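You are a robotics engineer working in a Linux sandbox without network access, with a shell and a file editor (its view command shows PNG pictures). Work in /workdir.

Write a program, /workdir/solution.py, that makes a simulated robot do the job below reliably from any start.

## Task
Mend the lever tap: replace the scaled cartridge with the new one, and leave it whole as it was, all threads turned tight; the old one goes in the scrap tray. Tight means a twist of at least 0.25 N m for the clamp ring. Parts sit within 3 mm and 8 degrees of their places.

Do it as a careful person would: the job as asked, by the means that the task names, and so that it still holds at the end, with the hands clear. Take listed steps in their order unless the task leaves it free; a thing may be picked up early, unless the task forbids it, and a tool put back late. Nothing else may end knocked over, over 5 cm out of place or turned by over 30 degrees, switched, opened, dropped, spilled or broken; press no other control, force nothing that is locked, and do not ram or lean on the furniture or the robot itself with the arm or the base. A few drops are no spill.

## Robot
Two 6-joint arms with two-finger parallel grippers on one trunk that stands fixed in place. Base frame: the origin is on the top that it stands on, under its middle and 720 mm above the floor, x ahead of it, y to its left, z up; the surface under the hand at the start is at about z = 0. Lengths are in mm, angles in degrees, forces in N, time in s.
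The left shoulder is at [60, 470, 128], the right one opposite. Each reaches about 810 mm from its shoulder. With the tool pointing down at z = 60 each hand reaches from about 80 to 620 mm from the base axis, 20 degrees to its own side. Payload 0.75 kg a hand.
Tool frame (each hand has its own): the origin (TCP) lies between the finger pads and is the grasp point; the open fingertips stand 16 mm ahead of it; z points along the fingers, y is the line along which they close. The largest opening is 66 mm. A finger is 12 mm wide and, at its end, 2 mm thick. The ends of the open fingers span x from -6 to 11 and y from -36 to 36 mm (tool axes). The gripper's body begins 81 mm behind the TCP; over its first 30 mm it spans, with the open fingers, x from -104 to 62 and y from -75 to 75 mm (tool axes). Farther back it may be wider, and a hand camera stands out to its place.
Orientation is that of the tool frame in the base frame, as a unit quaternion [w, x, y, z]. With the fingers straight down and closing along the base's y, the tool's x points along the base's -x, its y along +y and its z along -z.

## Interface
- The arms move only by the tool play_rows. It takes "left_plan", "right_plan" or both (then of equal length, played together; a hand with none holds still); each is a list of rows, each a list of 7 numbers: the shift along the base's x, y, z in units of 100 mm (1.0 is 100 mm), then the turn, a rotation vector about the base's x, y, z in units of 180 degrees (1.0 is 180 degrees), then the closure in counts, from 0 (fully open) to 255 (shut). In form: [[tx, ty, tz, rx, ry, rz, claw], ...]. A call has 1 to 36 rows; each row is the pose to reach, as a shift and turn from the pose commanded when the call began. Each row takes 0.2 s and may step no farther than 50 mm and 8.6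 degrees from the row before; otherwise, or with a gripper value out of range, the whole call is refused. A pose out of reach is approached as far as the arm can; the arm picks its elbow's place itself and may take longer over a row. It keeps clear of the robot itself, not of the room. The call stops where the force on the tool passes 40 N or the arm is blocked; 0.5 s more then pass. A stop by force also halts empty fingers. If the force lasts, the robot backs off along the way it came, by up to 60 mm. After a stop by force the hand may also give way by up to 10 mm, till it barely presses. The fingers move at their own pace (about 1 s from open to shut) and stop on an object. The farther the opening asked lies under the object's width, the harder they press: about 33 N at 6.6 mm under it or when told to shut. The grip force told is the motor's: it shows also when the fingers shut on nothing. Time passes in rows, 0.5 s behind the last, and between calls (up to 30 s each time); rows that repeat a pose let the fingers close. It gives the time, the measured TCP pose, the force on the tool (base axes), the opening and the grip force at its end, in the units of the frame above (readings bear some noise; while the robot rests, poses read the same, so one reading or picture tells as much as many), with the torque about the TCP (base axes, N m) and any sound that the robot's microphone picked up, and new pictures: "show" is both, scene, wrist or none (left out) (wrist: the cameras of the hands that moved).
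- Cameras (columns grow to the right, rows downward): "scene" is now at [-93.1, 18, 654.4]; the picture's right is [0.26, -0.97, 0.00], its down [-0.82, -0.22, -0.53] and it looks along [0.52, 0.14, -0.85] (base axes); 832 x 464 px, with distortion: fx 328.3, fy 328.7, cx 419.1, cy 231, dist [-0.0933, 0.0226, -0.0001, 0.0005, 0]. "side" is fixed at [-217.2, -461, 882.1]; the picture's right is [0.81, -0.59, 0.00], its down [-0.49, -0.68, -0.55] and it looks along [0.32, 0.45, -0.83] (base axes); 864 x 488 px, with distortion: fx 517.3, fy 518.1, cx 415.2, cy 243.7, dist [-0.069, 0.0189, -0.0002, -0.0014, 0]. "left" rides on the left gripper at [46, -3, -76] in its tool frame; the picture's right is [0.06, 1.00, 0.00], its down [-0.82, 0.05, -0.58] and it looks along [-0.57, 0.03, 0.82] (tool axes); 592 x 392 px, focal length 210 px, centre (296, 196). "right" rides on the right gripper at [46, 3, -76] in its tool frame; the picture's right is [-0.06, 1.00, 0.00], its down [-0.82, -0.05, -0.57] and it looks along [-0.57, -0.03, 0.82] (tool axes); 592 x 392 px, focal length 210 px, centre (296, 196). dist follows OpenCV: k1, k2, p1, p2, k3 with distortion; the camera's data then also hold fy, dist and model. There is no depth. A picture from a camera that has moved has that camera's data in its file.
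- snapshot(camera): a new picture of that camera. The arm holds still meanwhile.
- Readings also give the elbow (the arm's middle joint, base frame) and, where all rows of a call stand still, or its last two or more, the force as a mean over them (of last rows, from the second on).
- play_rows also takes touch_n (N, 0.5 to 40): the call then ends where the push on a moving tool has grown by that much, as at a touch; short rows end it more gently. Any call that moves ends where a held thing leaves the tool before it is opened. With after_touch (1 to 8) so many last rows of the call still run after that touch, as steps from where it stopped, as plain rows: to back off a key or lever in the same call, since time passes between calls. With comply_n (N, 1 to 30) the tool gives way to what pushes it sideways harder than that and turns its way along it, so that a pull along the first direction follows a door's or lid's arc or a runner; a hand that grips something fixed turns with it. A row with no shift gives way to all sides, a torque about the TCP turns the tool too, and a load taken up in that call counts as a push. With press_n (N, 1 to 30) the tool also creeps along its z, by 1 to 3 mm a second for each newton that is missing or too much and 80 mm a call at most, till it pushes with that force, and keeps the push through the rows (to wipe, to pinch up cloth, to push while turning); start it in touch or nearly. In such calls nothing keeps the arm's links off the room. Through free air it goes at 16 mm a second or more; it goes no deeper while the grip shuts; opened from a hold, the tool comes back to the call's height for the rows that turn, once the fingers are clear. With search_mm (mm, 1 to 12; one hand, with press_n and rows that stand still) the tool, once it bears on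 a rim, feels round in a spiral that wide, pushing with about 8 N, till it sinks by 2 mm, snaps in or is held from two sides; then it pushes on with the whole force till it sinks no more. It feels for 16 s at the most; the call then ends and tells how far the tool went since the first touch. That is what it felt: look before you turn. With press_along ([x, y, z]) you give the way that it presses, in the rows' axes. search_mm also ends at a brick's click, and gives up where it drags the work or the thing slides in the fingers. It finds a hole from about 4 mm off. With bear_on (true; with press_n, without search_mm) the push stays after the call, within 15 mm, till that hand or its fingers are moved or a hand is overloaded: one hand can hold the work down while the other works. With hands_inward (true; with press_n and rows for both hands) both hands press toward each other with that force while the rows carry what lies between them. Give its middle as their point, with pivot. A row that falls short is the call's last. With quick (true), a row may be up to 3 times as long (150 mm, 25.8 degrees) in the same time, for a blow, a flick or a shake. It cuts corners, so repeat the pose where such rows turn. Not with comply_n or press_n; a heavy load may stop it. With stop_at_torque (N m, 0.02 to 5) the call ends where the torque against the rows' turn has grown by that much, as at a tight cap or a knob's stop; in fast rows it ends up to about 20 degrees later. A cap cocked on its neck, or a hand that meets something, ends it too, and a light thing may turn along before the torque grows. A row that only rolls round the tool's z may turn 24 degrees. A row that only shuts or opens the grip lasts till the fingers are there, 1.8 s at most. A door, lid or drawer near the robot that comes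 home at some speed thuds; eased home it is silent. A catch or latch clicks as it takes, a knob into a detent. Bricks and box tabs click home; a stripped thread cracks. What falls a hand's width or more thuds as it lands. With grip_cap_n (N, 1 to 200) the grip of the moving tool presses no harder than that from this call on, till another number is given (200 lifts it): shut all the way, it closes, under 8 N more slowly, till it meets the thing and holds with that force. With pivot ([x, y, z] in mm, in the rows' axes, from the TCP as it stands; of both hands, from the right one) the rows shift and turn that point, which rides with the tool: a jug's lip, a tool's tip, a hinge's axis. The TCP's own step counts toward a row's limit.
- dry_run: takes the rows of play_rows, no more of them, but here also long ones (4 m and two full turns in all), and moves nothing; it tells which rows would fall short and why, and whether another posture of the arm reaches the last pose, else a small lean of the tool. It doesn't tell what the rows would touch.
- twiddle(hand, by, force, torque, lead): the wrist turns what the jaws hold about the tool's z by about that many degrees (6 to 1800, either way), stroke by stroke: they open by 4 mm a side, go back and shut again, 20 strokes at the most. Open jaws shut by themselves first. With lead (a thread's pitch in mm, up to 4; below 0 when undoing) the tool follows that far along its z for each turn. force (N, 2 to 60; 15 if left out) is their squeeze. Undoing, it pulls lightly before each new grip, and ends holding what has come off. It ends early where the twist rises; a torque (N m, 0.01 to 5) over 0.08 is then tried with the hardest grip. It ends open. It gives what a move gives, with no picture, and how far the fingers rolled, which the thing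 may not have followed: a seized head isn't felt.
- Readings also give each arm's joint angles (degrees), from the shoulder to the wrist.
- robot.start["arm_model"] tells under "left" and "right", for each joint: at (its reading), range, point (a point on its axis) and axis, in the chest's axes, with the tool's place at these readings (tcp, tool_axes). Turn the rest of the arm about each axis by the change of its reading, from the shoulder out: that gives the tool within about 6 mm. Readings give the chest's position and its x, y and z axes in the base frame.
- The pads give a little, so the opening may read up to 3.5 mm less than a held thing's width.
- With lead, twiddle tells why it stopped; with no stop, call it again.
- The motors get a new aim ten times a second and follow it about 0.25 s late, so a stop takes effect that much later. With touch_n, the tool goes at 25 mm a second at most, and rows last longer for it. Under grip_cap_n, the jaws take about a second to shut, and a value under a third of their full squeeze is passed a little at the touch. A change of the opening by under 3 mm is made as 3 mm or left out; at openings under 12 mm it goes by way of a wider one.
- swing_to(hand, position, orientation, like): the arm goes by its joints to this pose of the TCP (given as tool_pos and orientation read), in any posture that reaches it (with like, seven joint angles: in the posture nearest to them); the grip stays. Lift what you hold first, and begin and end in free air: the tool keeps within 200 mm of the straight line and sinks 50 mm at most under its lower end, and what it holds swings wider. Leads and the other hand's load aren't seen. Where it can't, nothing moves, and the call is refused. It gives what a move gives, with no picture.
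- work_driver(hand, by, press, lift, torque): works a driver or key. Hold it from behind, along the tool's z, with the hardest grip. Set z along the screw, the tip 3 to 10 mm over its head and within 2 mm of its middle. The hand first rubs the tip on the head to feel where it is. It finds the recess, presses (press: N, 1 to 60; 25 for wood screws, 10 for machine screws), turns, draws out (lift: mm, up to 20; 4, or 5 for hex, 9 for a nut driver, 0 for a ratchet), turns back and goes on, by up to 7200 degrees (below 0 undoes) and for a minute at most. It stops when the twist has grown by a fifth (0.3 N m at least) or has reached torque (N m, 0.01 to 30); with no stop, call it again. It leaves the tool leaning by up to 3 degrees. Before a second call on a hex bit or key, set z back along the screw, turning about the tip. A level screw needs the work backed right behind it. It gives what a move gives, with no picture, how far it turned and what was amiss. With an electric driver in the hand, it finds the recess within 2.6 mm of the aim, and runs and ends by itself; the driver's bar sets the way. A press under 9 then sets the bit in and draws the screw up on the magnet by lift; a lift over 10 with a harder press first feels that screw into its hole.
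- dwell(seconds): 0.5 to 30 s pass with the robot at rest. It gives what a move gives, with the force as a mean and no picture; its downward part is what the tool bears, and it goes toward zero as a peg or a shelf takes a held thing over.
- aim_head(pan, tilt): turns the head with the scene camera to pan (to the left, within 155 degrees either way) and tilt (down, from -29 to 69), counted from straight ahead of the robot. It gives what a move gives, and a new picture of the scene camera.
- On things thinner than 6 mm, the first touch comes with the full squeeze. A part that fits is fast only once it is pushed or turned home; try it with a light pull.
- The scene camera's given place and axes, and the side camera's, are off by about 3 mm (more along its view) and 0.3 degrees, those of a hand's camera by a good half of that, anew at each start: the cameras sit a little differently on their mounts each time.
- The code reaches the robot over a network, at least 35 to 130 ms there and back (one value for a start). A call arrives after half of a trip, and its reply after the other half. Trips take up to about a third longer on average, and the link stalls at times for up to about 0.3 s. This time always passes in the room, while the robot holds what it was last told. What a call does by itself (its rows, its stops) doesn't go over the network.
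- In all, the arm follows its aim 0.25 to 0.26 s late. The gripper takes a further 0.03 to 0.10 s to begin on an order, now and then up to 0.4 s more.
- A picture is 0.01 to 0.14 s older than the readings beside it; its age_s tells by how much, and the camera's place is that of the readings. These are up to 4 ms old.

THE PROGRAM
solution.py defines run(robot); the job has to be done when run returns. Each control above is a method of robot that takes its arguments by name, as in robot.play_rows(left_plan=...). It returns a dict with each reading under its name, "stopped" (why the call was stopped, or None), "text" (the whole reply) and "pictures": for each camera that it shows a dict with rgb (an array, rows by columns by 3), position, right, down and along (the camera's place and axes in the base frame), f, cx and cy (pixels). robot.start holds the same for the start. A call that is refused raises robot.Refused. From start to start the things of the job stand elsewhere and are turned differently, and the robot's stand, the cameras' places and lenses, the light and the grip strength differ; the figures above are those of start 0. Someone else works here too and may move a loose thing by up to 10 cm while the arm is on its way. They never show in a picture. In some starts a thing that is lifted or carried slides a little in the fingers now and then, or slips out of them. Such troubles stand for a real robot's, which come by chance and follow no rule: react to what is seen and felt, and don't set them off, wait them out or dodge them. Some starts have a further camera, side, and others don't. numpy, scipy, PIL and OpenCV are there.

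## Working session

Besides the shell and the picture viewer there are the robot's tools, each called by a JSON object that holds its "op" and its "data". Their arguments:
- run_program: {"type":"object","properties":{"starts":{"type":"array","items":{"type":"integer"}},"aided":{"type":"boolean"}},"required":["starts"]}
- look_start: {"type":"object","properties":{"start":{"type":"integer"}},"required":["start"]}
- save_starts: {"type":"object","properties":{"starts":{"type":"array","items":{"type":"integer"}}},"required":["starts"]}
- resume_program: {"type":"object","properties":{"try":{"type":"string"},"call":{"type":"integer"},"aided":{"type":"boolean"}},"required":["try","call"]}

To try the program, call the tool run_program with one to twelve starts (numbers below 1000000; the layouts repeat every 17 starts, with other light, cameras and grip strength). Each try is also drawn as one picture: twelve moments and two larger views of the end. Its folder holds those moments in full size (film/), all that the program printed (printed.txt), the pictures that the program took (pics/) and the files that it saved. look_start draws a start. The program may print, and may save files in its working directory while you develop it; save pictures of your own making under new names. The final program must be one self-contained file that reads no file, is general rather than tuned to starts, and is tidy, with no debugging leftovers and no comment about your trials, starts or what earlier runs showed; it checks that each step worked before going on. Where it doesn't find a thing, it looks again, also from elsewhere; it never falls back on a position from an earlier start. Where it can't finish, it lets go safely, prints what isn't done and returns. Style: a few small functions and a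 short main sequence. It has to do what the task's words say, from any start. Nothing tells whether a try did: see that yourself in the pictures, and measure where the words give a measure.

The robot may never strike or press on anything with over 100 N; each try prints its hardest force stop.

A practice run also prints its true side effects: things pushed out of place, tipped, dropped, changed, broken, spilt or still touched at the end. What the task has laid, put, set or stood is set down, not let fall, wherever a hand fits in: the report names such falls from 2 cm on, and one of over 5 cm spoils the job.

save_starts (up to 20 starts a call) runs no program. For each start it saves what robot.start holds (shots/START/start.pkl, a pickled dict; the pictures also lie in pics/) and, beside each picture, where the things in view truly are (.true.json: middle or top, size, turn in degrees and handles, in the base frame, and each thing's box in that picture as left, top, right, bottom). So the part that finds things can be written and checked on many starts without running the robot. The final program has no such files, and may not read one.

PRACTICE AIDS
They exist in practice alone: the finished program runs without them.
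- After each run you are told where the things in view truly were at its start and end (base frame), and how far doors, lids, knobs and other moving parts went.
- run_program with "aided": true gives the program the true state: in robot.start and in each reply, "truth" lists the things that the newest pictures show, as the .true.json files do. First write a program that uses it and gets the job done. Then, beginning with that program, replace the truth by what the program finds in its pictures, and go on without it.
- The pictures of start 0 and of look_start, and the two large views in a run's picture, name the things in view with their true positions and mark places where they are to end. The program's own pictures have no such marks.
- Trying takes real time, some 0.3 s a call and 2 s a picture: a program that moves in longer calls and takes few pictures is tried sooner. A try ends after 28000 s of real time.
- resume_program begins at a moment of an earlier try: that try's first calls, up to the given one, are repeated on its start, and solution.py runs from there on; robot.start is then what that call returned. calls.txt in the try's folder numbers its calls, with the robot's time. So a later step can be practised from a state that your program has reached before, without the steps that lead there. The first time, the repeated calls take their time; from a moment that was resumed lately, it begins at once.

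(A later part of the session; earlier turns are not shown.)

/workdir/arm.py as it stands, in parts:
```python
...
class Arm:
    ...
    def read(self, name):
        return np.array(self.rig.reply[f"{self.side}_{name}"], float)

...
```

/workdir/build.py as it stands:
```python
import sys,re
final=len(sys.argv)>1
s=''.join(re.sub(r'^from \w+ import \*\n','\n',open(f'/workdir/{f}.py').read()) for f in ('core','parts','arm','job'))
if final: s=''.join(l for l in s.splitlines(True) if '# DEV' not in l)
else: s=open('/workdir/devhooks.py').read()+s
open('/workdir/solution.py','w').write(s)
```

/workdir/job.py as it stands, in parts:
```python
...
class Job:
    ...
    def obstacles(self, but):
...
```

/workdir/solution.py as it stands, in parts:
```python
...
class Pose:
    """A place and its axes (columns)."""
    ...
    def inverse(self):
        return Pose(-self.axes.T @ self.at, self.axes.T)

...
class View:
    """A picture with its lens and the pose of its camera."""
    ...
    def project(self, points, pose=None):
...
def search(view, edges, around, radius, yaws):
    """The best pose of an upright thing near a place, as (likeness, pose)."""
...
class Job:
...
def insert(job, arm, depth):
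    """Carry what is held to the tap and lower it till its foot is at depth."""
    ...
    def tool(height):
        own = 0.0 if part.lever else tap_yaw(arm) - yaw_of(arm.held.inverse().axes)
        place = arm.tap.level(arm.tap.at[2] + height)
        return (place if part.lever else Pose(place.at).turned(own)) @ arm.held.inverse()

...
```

```bash
cd /workdir && cat job.py
```

```text
from arm import *

# ---------------------------------------------------------------- finding things

SEEN = 0.5      # the likeness from which a thing counts as found
TABLE = grid(np.arange(-140, 400, 2), np.arange(-460, 460, 2))


def search(view, edges, around, radius, yaws):
    """The best pose of an upright thing near a place, as (likeness, pose)."""
    steps = np.arange(-radius, radius + 1, 50)
    guesses = [Pose(around + offset).turned(yaw) for offset in grid(steps, steps).reshape(-1, 3) for yaw in yaws]
    found = [locate(view, edges, pose, [2, 2, 0.5, 0.01, 0.01, 4])
             for _, pose in scan(view, edges, guesses, 26, 2)[:4]]
    return max(found, key=lambda entry: entry[0], default=(0.0, None))


def blue_patch(view):
    """Where the new cartridge's blue body shows on the table, or None."""
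    red, green, blue = np.moveaxis(view.colours(view.project(TABLE + 18 * UP)), -1, 0)
    is_blue = (blue - green > 0.2 * blue + 5) & (blue - red > 0.4 * blue + 5)
    area = cv2.GaussianBlur(4 * cv2.boxFilter(is_blue.astype(np.float32), -1, (19, 19), normalize=False), (0, 0), 3)
    return Pose(TABLE.reshape(-1, 3)[area.argmax()]) if area.max() > 40 else None


def bare_table(view):
    """For each point of TABLE, how far it is from anything but bare table (mm)."""
    colours = np.log(cv2.GaussianBlur(view.colours(view.project(TABLE)), (0, 0), 1.0).clip(1))
    red, green, blue = np.moveaxis(colours, -1, 0)
    usual = np.median(colours[green - red > 0.05], axis=0)
    bare = ((green - red > 0.5 * (usual[1] - usual[0])) & (np.abs(green - blue - usual[1] + usual[2]) < 0.2)
            & (green > usual[1] - 0.9))
    return 2 * cv2.distanceTransform(cv2.medianBlur(bare.astype(np.uint8), 5), cv2.DIST_L2, 5)


def sight(view, part, around):
    """The pose of a part that stands on the table near a place, or None."""
    score, pose = locate(view, part.edges, part.pose, part.spread(4))
    if score < SEEN + 0.1:
        score, pose = search(view, part.edges, around * [1, 1, 0], 150, np.arange(0, part.period or 1, 10))
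        if pose:
            score, pose = locate(view, part.edges, pose, part.spread(2))
    note('sight', part.name, score, pose and pose.at, pose and yaw_of(pose.axes))  # DEV
    return pose if score > SEEN else None


# ---------------------------------------------------------------- room for the hand

def hand_points(opening):
    """Points on the outside of fingers, rail and cameras, in the tool's frame."""
    fingers = [[x, y, 16 - up] for up in (0, 20, 40, 65) for x in (-1 - 0.16 * up, 9 + 0.31 * up)
               for y in (opening / 2, opening / 2 + 3 + 0.55 * up)]
    body = [[25, 82, -69], [-25, 82, -69], [25, 45, -69], [-25, 45, -69],
            [-104, 25, -81], [-65, 25, -81], [62, 15, -65]]
    half = np.array(fingers + body, float)
    return np.vstack([half, half * [1, -1, 1]])


def clearance(points, obstacles):
    """The least distance of points (last but one axis) from obstacles (end, end, radius, top)."""
    gaps = []
    for a, b, radius, top in obstacles:
        a, way = np.array(a[:2]), np.subtract(b[:2], a[:2])
        share = np.clip((points[..., :2] - a) @ way / (way @ way + 1e-9), 0, 1)
        aside, above = apart(points[..., :2], a + share[..., None] * way) - radius, points[..., 2] - top
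        gaps.append(np.where(above > 0, np.hypot(aside.clip(0), above), aside).min(-1))
    return np.min(gaps, axis=0)


# The tap's body, spout, plate and hoses: ends (x, y), radius and top.
TAP_SHAPE = [((0, 0), (0, 0), 28, 155), ((0, -20), (0, -100), 13, 83), ((0, -100), (0, -184), 13, 98),
             ((-35, -60), (-35, 60), 30, 22), ((35, -60), (35, 60), 30, 22),
             ((50, 0), (115, -45), 18, 55), ((50, 0), (115, 45), 18, 55)]
TRUNK_SHAPE = [((0, 0), (0, 0), 22, 700), ((0, 0), (0, 0), 50, 60)]
TRUNK_BERTH = 135.0     # from this far off the hand clears the trunk however it is turned


class Job:
    """What is known of the table, and the moves over it."""

    def __init__(self, robot):
        self.rig = Rig(robot)
        self.left, self.right = Arm(self.rig, "left"), Arm(self.rig, "right")
        self.handle, self.dome, self.ring, self.old, self.new = self.parts = tap_parts()
        self.bare = self.tray = None

    def obstacles(self, but):
        tap = self.right.tap
        shapes = [(tap @ [*a, 0], tap @ [*b, 0], radius, top) for a, b, radius, top in TAP_SHAPE]
        shapes += [(arm.shoulder, arm.shoulder, radius, top) for arm in (self.left, self.right)
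                   for radius, top in ((112, 25), (75, 170))]
        shapes += [(part.pose.at, part.pose @ [0, -part.lever, 0], 24 if part.height < 50 else 18, part.height)
                   for part in self.parts if part.pose and part is not but]
        return shapes + TRUNK_SHAPE

    def travel(self, arm, goal, within=2.0):
        """Go up, over everything and round the trunk, and down to a pose."""
        start = arm.pose()
        top, yaws, path = max(start.at[2], goal.at[2]), [arm.yaw(start.axes), arm.yaw(goal.axes)], []
        if apart(start.at, goal.at) > 30 or abs(yaws[1] - yaws[0]) > 15:
            top = max(top, 166 if arm.part and arm.part.height > 50 else 184)
            for share in np.linspace(0, 1, 7):
                at = start.at + share * (goal.at - start.at)
                at = at * max(1, TRUNK_BERTH / apart(at, [0, 0, 0]))
                path.append(Pose(at, upright(np.interp(share, [0, 1], yaws))))
        path = [within_reach(arm, pose.level(top)) for pose in [start, *path, goal]]
        if not arm.move(*path, goal):
            raise Trouble(f"the {arm.side} hand met something on its way")
        arm.settle(goal, within)

    def rest(self, arm):
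        self.travel(arm, Pose([170, 0.6 * arm.shoulder[1], 230], upright(arm.easy_yaw)), 10)

    def best_yaw(self, arm, part, place):
        """The turn of the hand that suits a part and leaves most room round it."""
        own, obstacles = yaw_of(place.axes), self.obstacles(part)
        if part.lever:
            yaws = [(arm.yaw(upright(own + 90 + off)), abs(off)) for off in (0, -20, 20, -40, 40)]
        else:
            yaws = [arm.yaw(upright(own + yaw)) for yaw in range(0, 360, part.period or 15)]
            yaws = [(yaw, abs(yaw - arm.easy_yaw)) for yaw in yaws]
        points = hand_points(part.width + 20)
        ranked = sorted(((min(clearance(part.grasp(place, yaw) @ points, obstacles), 20) - 0.03 * off, yaw)
                         for yaw, off in yaws), reverse=True)
        for room, yaw in ranked:
            if room > -5 and arm.reaches(part.grasp(place, yaw)):
                note('yaw', part.name, yaw, room)  # DEV
                return yaw
        raise Trouble(f"there is no room for the hand at the {part.name}")

    def parking(self, arm, part):
        """A bare spot on the table where the hand has room to leave a part."""
        spots, yaw = TABLE[::5, ::5].reshape(-1, 3), arm.easy_yaw
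        bare = np.min([np.roll(self.bare, int(along / 2), axis=1)[::5, ::5].ravel()
                       for along in (0, part.lever / 2, part.lever)], axis=0) - 25
        body = np.vstack([arc(24, 0, count=8) + [0, -along, 0] for along in (0, part.lever / 2, part.lever)])
        points = np.vstack([part.grasp(Pose([0, 0, 0]), yaw) @ hand_points(FULL_OPENING), body])
        room = np.minimum(clearance(spots[:, None] + points, self.obstacles(part)), 1.3 * bare)
        reach = apart(spots, arm.shoulder)
        merit = np.minimum(room, 35) - 0.02 * apart(spots, arm.tap.at) - 0.2 * (np.abs(reach - 310) - 110).clip(0)
        best = np.argmax(np.where((room > 5) & (reach < 480), merit, -np.inf))
        if room[best] <= 5:
            raise Trouble(f"there is no room on the table for the {part.name}")
        note('parking', part.name, spots[best], room[best])  # DEV
        return Pose(spots[best])


def within_reach(arm, pose):
    """The pose, lowered a little if the arm cannot reach so high there."""
    return next((pose.moved(-drop * UP) for drop in range(0, 24, 4) if arm.reaches(pose.moved(-drop * UP))), pose)


def tap_yaw(arm):
    return arm.easy_yaw + yaw_of(arm.tap.axes)


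def seated(arm, part):
    return arm.tap @ Pose(part.seat * UP)


# ---------------------------------------------------------------- looking

def survey(job):
    """Find tap, tray, new cartridge and bare table with the head's camera."""
    for pan, tilt in ((0, 66), (-25, 60), (25, 60), (0, 45)):
        view = View(job.rig.call("aim_head", pan=pan, tilt=tilt)["pictures"]["scene"])
        score, tap = search(view, tap_edges, np.array([220.0, 0, 0]), 175, range(-30, 31, 6))
        note('survey', score, tap.at, yaw_of(tap.axes))  # DEV
        if score > 0.45:
            job.left.tap = job.right.tap = tap.level(0)
            job.bare, job.new.pose = bare_table(view), blue_patch(view)
            return
        job.rest(job.left)
        job.rest(job.right)
    raise Trouble("the tap is not to be seen")


def calibrate(job, arm, top, lowest):
    """Learn how the arm truly stands, from four pictures of the tap."""
    views, inward = [], np.sign(arm.shoulder[1]) * np.array([0.0, 1.0, 0.0])
    arm.grip(FULL_OPENING)
    for up, yaw in ((30, 1.0), (0, 1.0), (0, 0.5), (25, 0.1)):
        station = Pose(arm.tap.at + (lowest + up) * UP, upright(tap_yaw(arm) - yaw * arm.easy_yaw))
        station = next((station.moved(shift * inward) for shift in range(0, 100, 5)
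                        if arm.reaches(station.moved((shift - 8) * inward))), station)
        if views:
            arm.settle(station, 4, pace=25)
        else:
            job.travel(arm, station, 4)
        views.append(arm.look())
    before = arm.offsets, arm.mount, arm.tap
    fit_mount(arm, views)
    if fit_joints(arm, views, top) < SEEN:
        arm.offsets, arm.mount, arm.tap = before
        raise Trouble(f"the {arm.side} hand's pictures do not match the tap")


def hover(arm, part):
    """The pose of the hand for looking down on a part in the tap."""
    return part.grasp(seated(arm, part), tap_yaw(arm)).moved((max(part.height, 141 - part.seat) - part.tips + 12) * UP)


def inspect(job, arm, part):
    """The pose of a part in the tap, or None if it is not there."""
    arm.grip(FULL_OPENING)
    job.travel(arm, hover(arm, part), 1.2)
    view = arm.look()
    guesses = [seated(arm, part).turned(yaw) for yaw in range(0, 60 if part.period == 60 else 1, 10)]
    score, pose = max((locate(view, part.fitted_edges, guess, [1.5, 1.5, 2, 0.01, 0.01, part.spread(0)[5]])
                       for guess in guesses), key=lambda entry: entry[0])
    note('inspect', part.name, score, pose.at - seated(arm, part).at, yaw_of(pose.axes))  # DEV
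    return pose if score > SEEN else None


def find(job, arm, part):
    """Find a part on the table: where it was last seen, else from farther off and all round."""
    arm.grip(FULL_OPENING)
    stations = [Pose([x, y, 190], upright(arm.easy_yaw + turned)) for turned in (0, -np.sign(arm.easy_yaw) * 70)
                for x, y in ((120, -240), (110, -110), (220, -130), (160, 60))]
    if part.pose:
        stations.insert(0, part.grasp(part.pose, job.best_yaw(arm, part, part.pose)).level(124))
    for station in filter(arm.reaches, stations):
        job.travel(arm, station, 3)
        view = arm.look()
        part.pose = (part is job.new and blue_patch(view)) or part.pose or Pose(station.at * [1, 1, 0])
        pose = sight(view, part, station.at)
        if pose:
            part.pose = pose
            return
    raise Trouble(f"the {part.name} is not to be seen")


def see_held(arm):
    """Measure how the part lies in the fingers."""
    view, part = arm.look(), arm.part
    pads = view.tool @ Pose([4, 0, 11])
    score, pose = locate(view, part.edges, view.tool @ arm.held, [2, 0.15, 2.5, 0.3, 2.5, 3 if part.lever else 0.2], pads)
    note('held', part.name, score, (view.tool.inverse() @ pose).at, arm.held.to(view.tool.inverse() @ pose))  # DEV
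    if score < 0.4:
        raise Trouble(f"the {part.name} does not lie in the fingers as it should")
    arm.held = view.tool.inverse() @ pose


# ---------------------------------------------------------------- handling

def grasp(arm, part, place, yaw):
    """Come straight down on a part and take hold of it."""
    goal = part.grasp(place, yaw)
    arm.grip(part.width + 20)
    arm.settle(goal.level(max(arm.pose().at[2] - 1, goal.at[2])), 1.5)
    arm.settle(goal, 0.8)
    opening = arm.grip(0)
    note('grasp', part.name, opening, goal.to(arm.pose()))  # DEV
    if abs(opening - part.width) > 3:
        raise Trouble(f"the fingers missed the {part.name}")
    arm.part, arm.held, part.pose = part, goal.inverse() @ place, None


def pick_up(job, arm, part):
    """Take a part from the table, after a last look from close by."""
    for _ in range(3):
        find(job, arm, part)
        yaw = job.best_yaw(arm, part, part.pose)
        job.travel(arm, part.grasp(part.pose, yaw).moved((part.height - part.tips + 12) * UP), 1.5)
        score, place = locate(arm.look(), part.edges, part.pose, part.spread(2))
        note('close', part.name, score, part.pose.to(place))  # DEV
        if score > SEEN and apart(place.at, part.pose.at) < 6:
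            turned = wrap(yaw_of(place.axes) - yaw_of(part.pose.axes)) if part.period else 0.0
            grasp(arm, part, place, yaw + turned)
            lift_clear(job, arm)
            return
    raise Trouble(f"the {part.name} is not where it was seen")


def lift_clear(job, arm):
    """Lift what is held off the table, and a little away from whatever is nearest."""
    start, obstacles = arm.pose().moved(8 * UP), job.obstacles(arm.part)
    points = np.vstack([hand_points(arm.part.width), arm.held @ arc(20, 0, count=8)])
    steps = [np.zeros(3), *arc(12, 0, count=8)]
    step = max(steps, key=lambda step: min(clearance(start.moved(step) @ points, obstacles), 12))
    arm.move(start, start.moved(step), pace=6)


def set_down(job, arm, place):
    """Stand what is held on a place, by touch, and let go."""
    part = arm.part
    goal = part.grasp(place, arm.easy_yaw) if not part.lever else place @ arm.held.inverse()
    job.travel(arm, goal.moved(16 * UP))
    for _ in range(3):
        arm.move(goal.moved(-10 * UP), pace=2, touch_n=6)
        if arm.pose().at[2] < goal.at[2] + 9:
            break
    else:
        raise Trouble(f"something is in the way of the {part.name}")
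    note('down', part.name, goal.to(arm.pose()))  # DEV
    part.pose = (arm.pose() @ arm.held).level(place.at[2])
    part.pose = Pose(part.pose.at).turned(yaw_of(part.pose.axes))
    arm.grip(part.width + 20)
    arm.rise(part.height - part.tips + 14, pace=8)


def park(job, arm):
    """Leave what is held on the table, and see that it stands there."""
    part = arm.part
    job.new.pose = job.new.pose and (blue_patch(job.rig.look("scene")) or job.new.pose)
    set_down(job, arm, job.parking(arm, part))
    pose = sight(arm.look(), part, part.pose.at)
    if not pose:
        raise Trouble(f"the {part.name} does not stand where it was put")
    part.pose = pose


def wiggle(arm, radius):
    """Feel for a hole in a spiral, keeping the push."""
    start, shares = arm.pose(), np.arange(1, 33) / 32
    steps = (radius * np.minimum(1, 1.15 * shares))[:, None] * heading(4 * 360 * shares)
    arm.follow([start.moved(step) for step in [*steps, steps[-1] / 2, 0 * UP]])


def sink(arm, depth):
    """Lower the hand to a height with a light push, wiggling where it sticks; True if it got there."""
    told, radius = arm.pose().at[2], 1.0
    while radius < 3.6:
        before = arm.pose().at[2]
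        aim = max(before - 5.5, depth - 3)
        arm.rise(aim - told)
        told, now = aim, arm.pose().at[2]
        stuck = now > before - 1.2
        note('sink', now - depth, told - depth, arm.pose().at - arm.tap.at, arm.read('ft_force'))  # DEV
        if now < depth + (2.2 if stuck else 0.7):
            break
        if stuck:
            wiggle(arm, radius)
            radius += 0.8
    arm.rise(arm.pose().at[2] - told - 1.5)
    return arm.pose().at[2] < depth + 2.7


def insert(job, arm, depth):
    """Carry what is held to the tap and lower it till its foot is at depth."""
    part = arm.part

    def tool(height):
        own = 0.0 if part.lever else tap_yaw(arm) - yaw_of(arm.held.inverse().axes)
        place = arm.tap.level(arm.tap.at[2] + height)
        return (place if part.lever else Pose(place.at).turned(own)) @ arm.held.inverse()

    clear = part.entry + 10 if part.height > 50 else 151
    job.travel(arm, tool(clear))
    for _ in range(3):
        see_held(arm)
        arm.settle(tool(clear), 1.5)
        arm.settle(tool(part.entry + 7), 0.8, pace=6)
        arm.settle(tool(part.entry + 3.5), 0.45, pace=2)
        note('entry', part.name, tool(part.entry + 3.5).to(arm.pose()))  # DEV
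        if sink(arm, tool(depth).at[2]):
            return
        arm.move(tool(clear), pace=4)
    raise Trouble(f"the {part.name} does not go in")


def let_go(arm, part):
    """Open the fingers and draw them straight up from a part in the tap."""
    arm.grip(part.width + 20)
    arm.move(arm.pose().level(hover(arm, part).at[2]), pace=8)


def aim_at(arm, part, pose):
    """Take the tap's axis and height from a part that is seated in it."""
    arm.tap = Pose(pose.at - part.seat * UP, arm.tap.axes)


# ---------------------------------------------------------------- the steps

def pull_off(job, part):
    """Pull the handle or the dome cover off, and leave it on the table."""
    arm = job.right
    place = inspect(job, arm, part)
    if not place:
        return find(job, arm, part)
    aim_at(arm, part, place)
    grasp(arm, part, place, tap_yaw(arm))
    start = arm.pose()
    arm.move(start.level(start.at[2] + 158 - part.seat), pace=5)
    note('pull', part.name, arm.pose().at - start.at, arm.read('opening'), arm.read('ft_force'))  # DEV
    if arm.pose().at[2] < start.at[2] + 15:
        raise Trouble(f"the {part.name} does not come off")
    park(job, arm)


def stroke_start(arm, place, middle):
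    """The yaw near middle at which the fingers lie along the ring's flats."""
    middle += yaw_of(arm.tap.axes)
    return middle + wrap(yaw_of(place.axes) - middle, 60)


def regrip(arm, ring, place, yaw):
    """Open, turn back and take the ring by its flats again."""
    arm.grip(54)
    goal = ring.grasp(place, yaw)
    arm.move(goal.moved(1.5 * UP), goal, pace=4)
    arm.settle(goal, 1.0, pace=4)
    if abs(arm.grip(0) - ring.width) > 2:
        raise Trouble("the fingers missed the clamp ring's flats")


def unscrew_ring(job):
    arm, ring = job.right, job.ring
    place = inspect(job, arm, ring)
    if not place:
        return find(job, arm, ring)
    yaw = stroke_start(arm, place, -45)
    arm.settle(ring.grasp(place, yaw).level(arm.pose().at[2]), 1.5, pace=25)
    for _ in range(16):
        regrip(arm, ring, place, yaw)
        end = Pose(arm.pose().at + STROKE_LEAD * UP, upright(yaw + STROKE))
        arm.move(end, end.moved(6 * UP), pace=2)
        place = place.moved(STROKE_LEAD * UP)
        note('undo', end.at - arm.tap.at, end.to(arm.pose()), arm.read('opening'))  # DEV
        if arm.pose().at[2] > end.at[2] + 3:
            arm.part, arm.held = ring, ring.grasp(place, yaw).inverse() @ place
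            arm.move(arm.pose().level(arm.tap.at[2] + 176), pace=5)
            return park(job, arm)
    raise Trouble("the clamp ring does not come off")


def find_tray(job, arm):
    for station in ([150, 230], [200, 140], [110, 330]):
        job.travel(arm, Pose([*(job.tray.at[:2] if job.tray else station), 166], upright(arm.easy_yaw)), 4)
        score, tray = search(arm.look(), tray_edges, arm.pose().at * [1, 1, 0], 125, range(-90, 90, 10))
        note('tray', score, tray.at, yaw_of(tray.axes))  # DEV
        job.tray = tray if score > SEEN else None
        if job.tray:
            return tray
    raise Trouble("the scrap tray is not to be seen")


def scrap_old(job):
    """Lift the old cartridge out and stand it in the scrap tray."""
    arm, old = job.left, job.old
    place = inspect(job, arm, old)
    if not place:
        raise Trouble("the old cartridge is not in the tap")
    grasp(arm, old, place, tap_yaw(arm))
    arm.move(arm.pose().moved(45 * UP), pace=4)
    set_down(job, arm, find_tray(job, arm).level(TRAY_FLOOR))
    arm.rise(30, pace=10)
    score, tray = search(arm.look(), tray_edges, job.tray.at, 25, [yaw_of(job.tray.axes)])
    note('tray', score, tray.at, old.pose.at)  # DEV
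    job.rest(arm)


def fit_cartridge(job):
    arm, new = job.right, job.new
    arm.grip(FULL_OPENING)
    job.travel(arm, hover(arm, new), 1.2)
    score, rim = locate(arm.look(), rim_edges, arm.tap, [1.5, 1.5, 1.5, 0.01, 0.01, 0.01])
    note('rim', score, rim.at - arm.tap.at)  # DEV
    if score > SEEN:
        arm.tap = rim
    pick_up(job, arm, new)
    insert(job, arm, new.seat)
    let_go(arm, new)
    pose = inspect(job, arm, new)
    if not pose or abs(pose.at[2] - seated(arm, new).at[2]) > 2.5:
        raise Trouble("the new cartridge is not seated")
    arm.tap = Pose([*pose.at[:2], arm.tap.at[2]], arm.tap.axes)


STROKE, STROKE_LEAD = 120.0, 0.5
THREAD_START = 100.5
TIGHT = 0.55    # N m as the wrist reads it, its own friction included


def snug(arm):
    """Turn on by small steps till the twist shows that the ring is tight."""
    for _ in range(7):
        arm.follow([arm.pose().turned(-0.8)])
        note('snug', arm.read('torque'), yaw_of(arm.pose().axes))  # DEV
        if arm.read("torque")[2] > TIGHT:
            return True
    return False


def screw_ring(job):
    arm, ring = job.right, job.ring
    pick_up(job, arm, ring)
    insert(job, arm, THREAD_START)
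    place = arm.tap.level(arm.tap.at[2] + THREAD_START)
    for _ in range(14):
        start = arm.pose()
        end = Pose(start.at - STROKE_LEAD * UP, upright(yaw_of(start.axes) - STROKE))
        if not arm.move(end, swing=2.0, stop_at_torque=0.4) and snug(arm):
            break
        note('screw', arm.pose().at - arm.tap.at, yaw_of(arm.pose().axes), arm.read('torque'), arm.read('opening'))  # DEV
        place = Pose([*arm.pose().at[:2], max(place.at[2] - STROKE_LEAD, seated(arm, ring).at[2])])
        place = place.turned(yaw_of(arm.pose().axes))
        regrip(arm, ring, place, stroke_start(arm, place, 75))
    else:
        raise Trouble("the clamp ring does not get tight")
    let_go(arm, ring)
    pose = inspect(job, arm, ring)
    if not pose or pose.at[2] > seated(arm, ring).at[2] + 1.5:
        raise Trouble("the clamp ring is not screwed down")
    aim_at(arm, ring, pose)


def press_home(job, arm, part, pose, opening):
    """Press on a part with the fingertips till it snaps in."""
    goal = Pose(pose.at + (part.top + 16 + 4) * UP + 4 * heading(tap_yaw(arm)), upright(tap_yaw(arm)))
    arm.grip(opening)
    arm.settle(goal, 0.8)
    pushed = 10 * arm.rise(-10)
    while pushed and "snap" not in job.rig.sounds and arm.read("ft_force")[2] < 37 and pushed < 60:
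        pushed = (pushed + 3) * arm.rise(-3, pace=1.5)
        note('press', pushed, arm.pose().at - pose.at, arm.read('ft_force'), job.rig.sounds)  # DEV
    arm.move(arm.pose().moved((pushed + 12) * UP), pace=5)


def push_on(job, part, opening):
    """Put the dome cover or the handle back on."""
    arm = job.right
    pick_up(job, arm, part)
    job.rig.sounds = ""
    insert(job, arm, part.seat + 1)
    let_go(arm, part)
    pose = inspect(job, arm, part)
    if not pose or pose.at[2] > seated(arm, part).at[2] + 3:
        raise Trouble(f"the {part.name} does not sit straight")
    press_home(job, arm, part, pose, opening)
    pose = inspect(job, arm, part)
    if "snap" not in job.rig.sounds or not pose:
        raise Trouble(f"the {part.name} did not snap in")
    aim_at(arm, part, pose)


def back_off(job):
    """Put down or let go of whatever the hands hold, and lift them clear."""
    for arm in (job.left, job.right):
        arm.grip(FULL_OPENING)
        if arm.pose().at[2] < 180:
            arm.move(within_reach(arm, arm.pose().level(184)), pace=8)


def attempt(job, step):
    """Do a step, beginning it anew where something goes wrong."""
    for _ in range(1):
        try:
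            return step()
        except Trouble as trouble:
            failure = trouble
            note('TROUBLE', trouble)  # DEV
            back_off(job)
    raise failure


def run(robot):
    job = Job(robot)
    steps = [
        ("find the tap", lambda: survey(job)),
        ("clear the left hand", lambda: job.rest(job.left)),
        ("sight the tap with the right hand", lambda: calibrate(job, job.right, [(arc(19.4, 147.5, -60, 240), ANY)], 195)),
        ("pull the handle off", lambda: pull_off(job, job.handle)),
        ("pull the dome cover off", lambda: pull_off(job, job.dome)),
        ("unscrew the clamp ring", lambda: unscrew_ring(job)),
        ("clear the right hand", lambda: job.rest(job.right)),
        ("sight the tap with the left hand", lambda: calibrate(job, job.left, rim_edges(None), 176)),
        ("scrap the old cartridge", lambda: scrap_old(job)),
        ("fit the new cartridge", lambda: fit_cartridge(job)),
        ("screw the clamp ring tight", lambda: screw_ring(job)),
        ("press the dome cover on", lambda: push_on(job, job.dome, 29)),
        ("press the handle on", lambda: push_on(job, job.handle, 13)),
        ("take the hands away", lambda: job.rest(job.right)),
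    ]
    for done, (name, step) in enumerate(steps):
        mark(job, name)  # DEV
        try:
            attempt(job, step)
        except Trouble as trouble:
            print(f"Stopped: {trouble}. Not done: {', '.join(name for name, _ in steps[done:])}.")
            return
    print("The tap is mended.")
```

```bash
cd /workdir && cat tools/t_plan.py; cat tools/mont.py; ls shots/0 shots/0/pics; cat shots/0/pics/*scene*.true.json | head -80
```

```text
import sys,pickle,json,time,os;sys.path.insert(0,'/workdir');os.chdir('/workdir/tmp')
from solution import *
class X: Refused=Exception
T=[]
for s in range(17):
    x=X();x.start=d=pickle.load(open(f'/workdir/shots/{s}/start.pkl','rb'));v=View(d['pictures']['scene']);job=Job(x)
    t={q['name']:q for c in ('scene','side') for q in json.load(open(f'/workdir/shots/{s}/pics/000_{c}.true.json'))['things']}
    job.left.tap=job.right.tap=Pose(t['dome cover']['centre']).level(0);job.bare=bare_table(v);job.new.pose=Pose(t['new cartridge']['centre']).level(0)
    im=v.colours(v.project(TABLE)).clip(0,255)[...,::-1].astype('uint8').copy();im[job.bare==0]//=2
    print(s,end=' ')
    for p in job.parts[:3]:
        p.pose=job.parking(job.right,p);c=((p.pose.at-TABLE[0,0])/2).astype(int);cv2.circle(im,(c[1],c[0]),11,(255,0,255),2)
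        if p.lever: cv2.line(im,(c[1],c[0]),(c[1]-47,c[0]),(255,0,255),4)
    y=job.best_yaw(job.right,job.new,job.new.pose);print([job.right.reaches(job.new.grasp(job.new.pose,y).level(z)) for z in (55,124,184)])
    T.append(cv2.resize(im[::-1,::-1][:,150:],None,fx=.75,fy=.75,interpolation=cv2.INTER_AREA))
T+=[0*T[0]]
cv2.imwrite('/workdir/tmp/a.png',np.vstack([np.hstack(T[k:k+6]) for k in range(0,18,6)]))
import sys,cv2,numpy as np,os
# usage: mont.py out cols scale [crop=x0,y0,x1,y1] [flip] files...
out,cols,sc=sys.argv[1],int(sys.argv[2]),float(sys.argv[3])
fs=sys.argv[4:];crop=None;flip=False
if fs[0].startswith('crop='): crop=[int(v) for v in fs[0][5:].split(',')];fs=fs[1:]
if fs[0]=='flip': flip=True;fs=fs[1:]
ims=[]
for f in fs:
    im=cv2.imread(f)
    if crop: im=im[crop[1]:crop[3],crop[0]:crop[2]]
    if flip: im=im[::-1,::-1]
    im=cv2.resize(im,None,fx=sc,fy=sc,interpolation=cv2.INTER_CUBIC if sc>1 else cv2.INTER_AREA)
    cv2.putText(im,os.path.basename(f)[:-4],(3,14),0,.5,(255,0,255),1)
    ims.append(im)
h=max(i.shape[0] for i in ims);w=max(i.shape[1] for i in ims)
ims=[cv2.copyMakeBorder(i,0,h-i.shape[0],0,w-i.shape[1],0) for i in ims]
while len(ims)%cols: ims.append(np.zeros_like(ims[0]))
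cv2.imwrite(out,np.vstack([np.hstack(ims[k:k+cols]) for k in range(0,len(ims),cols)]))
shots/0:
pics
start.pkl

shots/0/pics:
000_left.json
000_left.png
000_left.true.json
000_right.json
000_right.png
000_right.true.json
000_scene.json
000_scene.png
000_scene.true.json
000_side.json
000_side.png
000_side.true.json
{"time_s": 0.0, "things": [{"name": "new cartridge", "centre": [101.0, -281.0, 37.0], "size": [35.0, 35.0, 74.0], "yaw": 159.0, "tilt": 0, "foot_top_z": [0.0, 74.0], "box": [582, 351, 613, 374]}, {"name": "dome cover", "centre": [123.0, -20.0, 113.0], "size": [48.0, 49.0, 19.0], "yaw": -90.0, "tilt": 0, "foot_top_z": [103.0, 122.0], "box": [457, 291, 485, 318]}, {"name": "tap handle", "centre": [123.0, -57.0, 139.0], "size": [116.0, 42.0, 32.0], "yaw": -90.0, "tilt": 0, "foot_top_z": [123.0, 155.0], "box": [460, 283, 533, 313]}, {"name": "tap scrap", "top": [138.0, 240.0, 4.0], "size": [124.0, 94.0], "yaw": -90.0}, {"name": "lever tap leaflet", "centre": [383.0, 50.0, 133.0], "size": [420.0, 193.0, 265.0], "yaw": -79.0, "tilt": 0, "foot_top_z": [0.0, 265.0], "box": [360, 105, 581, 254]}, {"name": "scrap tray", "centre": [138.0, 240.0, 14.0], "size": [130.0, 100.0, 28.0], "yaw": -90.0, "tilt": 0, "foot_top_z": [0.0, 28.0], "box": [308, 252, 382, 312]}]}
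```

```bash
cd /workdir && python3 - <<'E'
s=open('job.py').read()
s=s.replace("""self.obstacles(part)), 1.3 * bare)""","""self.obstacles(part)), 0.6 * bare)""")
s=s.replace("np.minimum(room, 35) - 0.02","np.minimum(room, 24) - 0.02")
open('job.py','w').write(s)
E
python3 build.py && python3 tools/t_plan.py
```

```text
0 #0 parking handle [0.0 -150.0 0.0] 26.88
#0 parking dome cover [260.0 -180.0 0.0] 24.09
#0 parking clamp ring [240.0 -250.0 0.0] 25.03
#0 yaw new cartridge 90.00 20.00
[np.True_, np.True_, np.True_]
1 #0 parking handle [0.0 -180.0 0.0] 25.00
#0 parking dome cover [190.0 -310.0 0.0] 21.69
#0 parking clamp ring [260.0 -130.0 0.0] 19.04
#0 yaw new cartridge -45.00 13.83
[np.True_, np.True_, np.True_]
2 #0 parking handle [0.0 -200.0 0.0] 24.07
#0 parking dome cover [230.0 -220.0 0.0] 25.76
#0 parking clamp ring [180.0 -280.0 0.0] 27.29
#0 yaw new cartridge 60.00 19.10
[np.True_, np.True_, np.True_]
3 #0 parking handle [50.0 -150.0 0.0] 26.88
#0 parking dome cover [300.0 -210.0 0.0] 25.99
#0 parking clamp ring [300.0 -280.0 0.0] 24.70
#0 yaw new cartridge 45.00 16.66
[np.True_, np.True_, np.True_]
4 #0 parking handle [50.0 -150.0 0.0] 26.88
#0 parking dome cover [260.0 -300.0 0.0] 24.57
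#0 parking clamp ring [240.0 -370.0 0.0] 25.03
#0 yaw new cartridge 105.00 -0.25
[np.True_, np.True_, np.True_]
5 #0 parking handle [260.0 -430.0 0.0] 25.27
#0 parking dome cover [-10.0 -150.0 0.0] 22.60
#0 parking clamp ring [110.0 -310.0 0.0] 22.85
#0 yaw new cartridge 90.00 20.00
[np.True_, np.True_, np.True_]
6 #0 parking handle [240.0 -320.0 0.0] 27.20
#0 parking dome cover [110.0 -270.0 0.0] 25.04
#0 parking clamp ring [10.0 -270.0 0.0] 25.74
#0 yaw new cartridge 90.00 20.00
[np.True_, np.True_, np.True_]
7 #0 parking handle [50.0 -150.0 0.0] 26.88
#0 parking dome cover [300.0 -210.0 0.0] 23.85
#0 parking clamp ring [300.0 -280.0 0.0] 24.70
#0 yaw new cartridge 75.00 17.73
[np.True_, np.True_, np.True_]
8 #0 parking handle [-30.0 -160.0 0.0] 28.27
#0 parking dome cover [240.0 -200.0 0.0] 25.91
#0 parking clamp ring [190.0 -250.0 0.0] 24.31
#0 yaw new cartridge 90.00 20.00
[np.True_, np.True_, np.True_]
9 #0 parking handle [250.0 -140.0 0.0] 24.31
#0 parking dome cover [0.0 -150.0 0.0] 26.88
#0 parking clamp ring [350.0 -170.0 0.0] 24.31
#0 yaw new cartridge 90.00 20.00
[np.True_, np.True_, np.True_]
10 #0 parking handle [40.0 -160.0 0.0] 24.48
#0 parking dome cover [240.0 -380.0 0.0] 23.36
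#0 parking clamp ring [280.0 -440.0 0.0] 24.79
#0 yaw new cartridge 0.00 4.30
[np.True_, np.True_, np.True_]
11 #0 parking handle [0.0 -150.0 0.0] 26.88
#0 parking dome cover [270.0 -130.0 0.0] 24.80
#0 parking clamp ring [190.0 -310.0 0.0] 24.54
#0 yaw new cartridge 90.00 20.00
[np.True_, np.True_, np.True_]
12 #0 parking handle [50.0 -150.0 0.0] 25.02
#0 parking dome cover [240.0 -280.0 0.0] 25.55
#0 parking clamp ring [290.0 -330.0 0.0] 24.42
#0 yaw new cartridge 180.00 4.96
[np.True_, np.True_, np.True_]
13 #0 parking handle [260.0 -100.0 0.0] 24.60
#0 parking dome cover [0.0 -150.0 0.0] 26.88
#0 parking clamp ring [60.0 -220.0 0.0] 26.50
#0 yaw new cartridge 60.00 18.95
[np.True_, np.True_, np.True_]
14 #0 parking handle [30.0 -160.0 0.0] 24.35
#0 parking dome cover [330.0 -150.0 0.0] 25.55
#0 parking clamp ring [300.0 -220.0 0.0] 27.71
#0 yaw new cartridge 90.00 20.00
[np.True_, np.True_, np.True_]
15 #0 parking handle [50.0 -150.0 0.0] 26.88
#0 parking dome cover [310.0 -190.0 0.0] 22.92
#0 parking clamp ring [330.0 -260.0 0.0] 24.54
#0 yaw new cartridge 90.00 20.00
[np.True_, np.True_, np.True_]
16 #0 parking handle [-10.0 -160.0 0.0] 24.48
#0 parking dome cover [250.0 -400.0 0.0] 25.27
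#0 parking clamp ring [-50.0 -310.0 0.0] 24.60
#0 yaw new cartridge 150.00 11.81
[np.True_, np.True_, np.True_]
```

View /workdir/tmp/a.png

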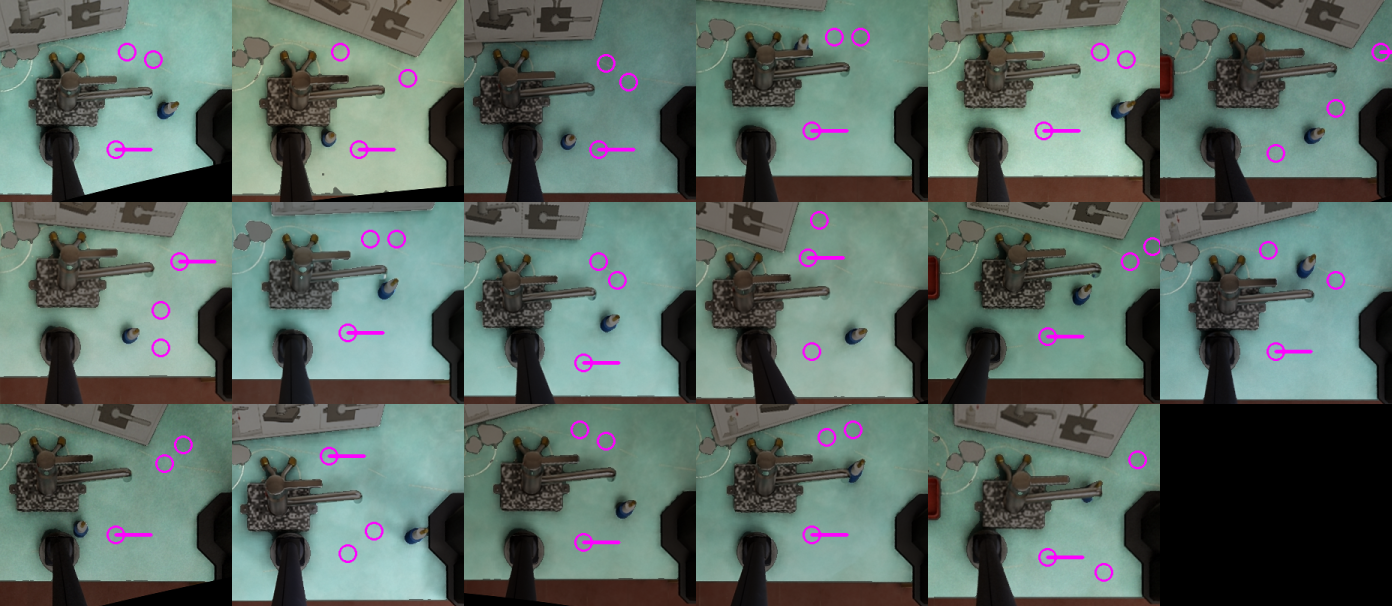

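{"op": "run_program", "data": {"starts": [0]}}

```text
start 0: the program ran to its end; ended at 335 s after 157 calls; force stops 0; side effects: tap worn was dropped, not set down; picture: runs/022_start0/film.png
truly, at the start (base frame, mm): new cartridge middle [101.0, -281.0, 37.0], turned 159.0 degrees; dome cover middle [123.0, -20.0, 113.0], turned -90.0 degrees; tap handle middle [123.0, -57.0, 139.0], turned -90.0 degrees; tap scrap top [138.0, 240.0, 4.0], turned -90.0 degrees; lever tap leaflet middle [383.0, 50.0, 133.0], turned -79.0 degrees; scrap tray middle [138.0, 240.0, 14.0], turned -90.0 degrees
truly, at the end (base frame, mm): new cartridge middle [101.0, -281.0, 37.0], turned 159.0 degrees; clamp ring middle [230.0, -260.0, 10.0], turned -180.0 degrees; dome cover middle [249.0, -187.0, 10.0], turned -90.0 degrees; tap handle middle [-2.0, -182.0, 16.0], turned -91.0 degrees; scaled cartridge middle [106.0, 335.0, 37.0], turned -72.0 degrees; tap scrap top [138.0, 240.0, 4.0], turned -90.0 degrees; scrap tray middle [138.0, 240.0, 14.0], turned -90.0 degrees; lever tap leaflet middle [383.0, 50.0, 133.0], turned -79.0 degrees
hand
#11 cal right [-0.1 0.5 -2.6] [1.1 -0.1 0.4 -2.3 -1.0 0.6] [122.1 -22.7 0.0] [[0.58, 0.77], [0.54, 0.76], [0.47, 0.62], [0.59, 0.71]]
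#11 == pull the handle off
#15 inspect handle 0.65 [0.7 -0.3 -1.0] 0.91
#18 grasp handle 41.40 [0.5 -0.5 -2.9 -0.2 0.1 -0.1]
#19   >> [123.5 -20.0 167.7] heard: pop
#19 pull handle [0.2 -0.5 30.6] 41.1 [-0.5 2.5 -5.5]
#20 parking handle [0.0 -150.0 0.0] 26.88
#23 down handle [0.3 -0.8 -2.4 -0.2 -0.1 -0.1]
#26 sight handle 0.64 [0.3 -149.6 -1.1] 0.14
#26 == pull the dome cover off
#30 inspect dome cover 0.76 [0.0 -0.5 1.8] 0.08
#33 grasp dome cover 47.70 [0.2 -0.0 -0.1 -0.1 -0.2 0.0]
#34   >> [122.2 -21.5 173.2] heard: pop
#34 pull dome cover [-0.8 -1.9 51.0] 47.7 [0.7 1.8 -4.4]
#35 parking dome cover [250.0 -190.0 0.0] 26.28
#38 down dome cover [-0.7 0.6 1.3 0.1 -0.1 -0.0]
#41 sight dome cover 0.80 [248.9 -189.6 0.8] -0.03
#41 == unscrew the clamp ring
#45 inspect clamp ring 0.72 [-0.0 0.0 -0.2] -0.04
#52 undo [1.1 -0.3 120.0] [0.1 2.6 -0.0 1.2 -0.2 -0.1] 35.2
#58 undo [0.6 0.4 123.5] [0.1 1.3 0.1 0.0 0.0 -0.2] 35.2
#63 undo [0.6 -0.0 124.5] [0.1 1.6 0.1 0.6 -0.3 -0.3] 35.2
#69 undo [0.9 0.4 123.7] [-0.3 1.1 0.5 0.1 0.1 -0.2] 35.2
#75 undo [0.6 0.3 123.5] [0.1 1.3 -0.1 0.5 0.1 -0.2] 35.2
#82 undo [0.7 0.1 123.2] [-0.0 1.6 0.4 0.7 -0.1 -0.4] 35.2
#88 undo [0.5 0.3 126.0] [0.1 1.5 -0.1 -0.0 0.4 -0.1] 35.2
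#94 undo [0.9 -0.4 124.6] [0.1 2.5 0.3 0.6 -0.2 -0.2] 35.2
#100 undo [0.8 -0.0 126.2] [0.3 2.1 0.1 0.2 0.5 0.2] 35.2
#108 undo [0.2 0.5 126.9] [-0.8 -0.3 2.1 -0.2 -0.1 0.3] 35.2
#115 undo [1.6 -1.4 126.4] [-0.5 2.7 3.9 0.2 0.2 -0.1] 35.2
#117 parking clamp ring [230.0 -260.0 0.0] 24.07
#120 down clamp ring [0.4 0.8 0.5 -0.1 0.0 -0.2]
#123 sight clamp ring 0.91 [230.1 -262.7 0.6] 150.28
#123 == clear the right hand
#124 == sight the tap with the left hand
#134 cal left [3.0 -0.1 -2.0] [-0.1 0.4 -0.7 2.2 -0.9 1.5] [123.8 -22.9 0.0] [[0.73, 0.69], [0.72, 0.63], [0.78, 0.65], [0.7, 0.72]]
#134 == scrap the old cartridge
#140 inspect old cartridge 0.88 [0.7 -0.4 0.3] -1.18
#145 grasp old cartridge 22.40 [-0.6 0.9 -1.1 0.1 0.2 -0.4]
#149 tray 0.44 [142.8 253.3 1.0] -1.03
#151 tray 0.42 [142.8 236.6 0.2] -1.10
#154 tray 0.48 [141.6 234.4 0.2] -1.80
#154 TROUBLE the scrap tray is not to be seen
#155   >> [110.2 328.9 162.9] heard: thud
Stopped: the scrap tray is not to be seen. Not done: scrap the old cartridge, fit the new cartridge, screw the clamp ring tight, press the dome cover on, press the handle on, take the hands away.
```

```bash
cd /workdir && ls runs/022_start0/pics | tr '\n' ' '; cat > tools/lv.py <<'E'
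import sys,pickle;sys.path.insert(0,'/workdir')
from solution import *
def load(f):
    d=pickle.load(open(f,'rb'));v=View.__new__(View)
    v.rgb=d['rgb'].astype(np.float32);v.pose=Pose(*d['pose']);v.tool=Pose(*d['tool']);v.stated=Pose(*d['stated']);v.focal=d['focal'];v.centre=d['centre'];v.dist=np.zeros(5)
    v.joints=d['joints'];v.opening=d['opening'];v.d=d
    sm=cv2.GaussianBlur(v.rgb,(0,0),0.7);v.slopes=[np.gradient(sm,axis=a) for a in (1,0)]
    v.tap=d['tap'] and Pose(*d['tap']);v.held=d['held'] and Pose(*d['held'][1:])
    return v
def draw(v,items,scale=2,crop=None,gain=1.0):
    im=cv2.resize((v.rgb*gain).clip(0,255).astype('uint8')[...,::-1],None,fx=scale,fy=scale,interpolation=cv2.INTER_CUBIC).copy()
    for k,(edges,pose) in enumerate(items):
        if pose is None: continue
        for e,c in edges(pose.inverse()@v.pose.at):
            for p in (v.project(pose@e)+.5)*scale: cv2.circle(im,(int(p[0]),int(p[1])),1,[(0,255,255),(255,0,255),(0,255,0)][k%3],-1)
    if crop: im=im[int(crop[1]*scale):int(crop[3]*scale),int(crop[0]*scale):int(crop[2]*scale)]
    return im
def mont(ims,cols,out='/workdir/tmp/a.png'):
    h=max(i.shape[0] for i in ims);w=max(i.shape[1] for i in ims)
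    ims=[cv2.copyMakeBorder(i,0,h-i.shape[0],0,w-i.shape[1],0) for i in ims]
    while len(ims)%cols: ims.append(np.zeros_like(ims[0]))
    cv2.imwrite(out,np.vstack([np.hstack(ims[k:k+cols]) for k in range(0,len(ims),cols)]))
E
cd tmp && python3 - <<'E'
import sys;sys.path.insert(0,'/workdir/tools')
from lv import *
ims=[]
for n in (149,151,154):
    v=load(f'/workdir/runs/022_start0/v{n}.pkl')
    s,p=search(v,tray_edges,v.tool.at*[1,1,0],125,range(-90,90,10));print(s,p.at)
    ims.append(draw(v,[(tray_edges,p)],1))
mont(ims,3)
E
```

```text
000_left.json 000_left.png 000_right.json 000_right.png 000_scene.json 000_scene.png 000_side.json 000_side.png 001_scene.json 001_scene.png 007_right.json 007_right.png 009_right.json 009_right.png 011_right.json 011_right.png 014_right.json 014_right.png 018_right.json 018_right.png 025_scene.json 025_scene.png 033_right.json 033_right.png 038_right.json 038_right.png 044_scene.json 044_scene.png 052_right.json 052_right.png 057_right.json 057_right.png 147_scene.json 147_scene.png 153_right.json 153_right.png 159_left.json 159_left.png 161_left.json 161_left.png 163_left.json 163_left.png 165_left.json 165_left.png 172_left.json 172_left.png 182_left.json 182_left.png 184_left.json 184_left.png 187_left.json 187_left.png 0.44350164944952275 [142.8 253.3   1. ]
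0.42195216308551925 [142.8 236.6   0.2]
0.4767426592868085 [141.6 234.4   0.2]
```

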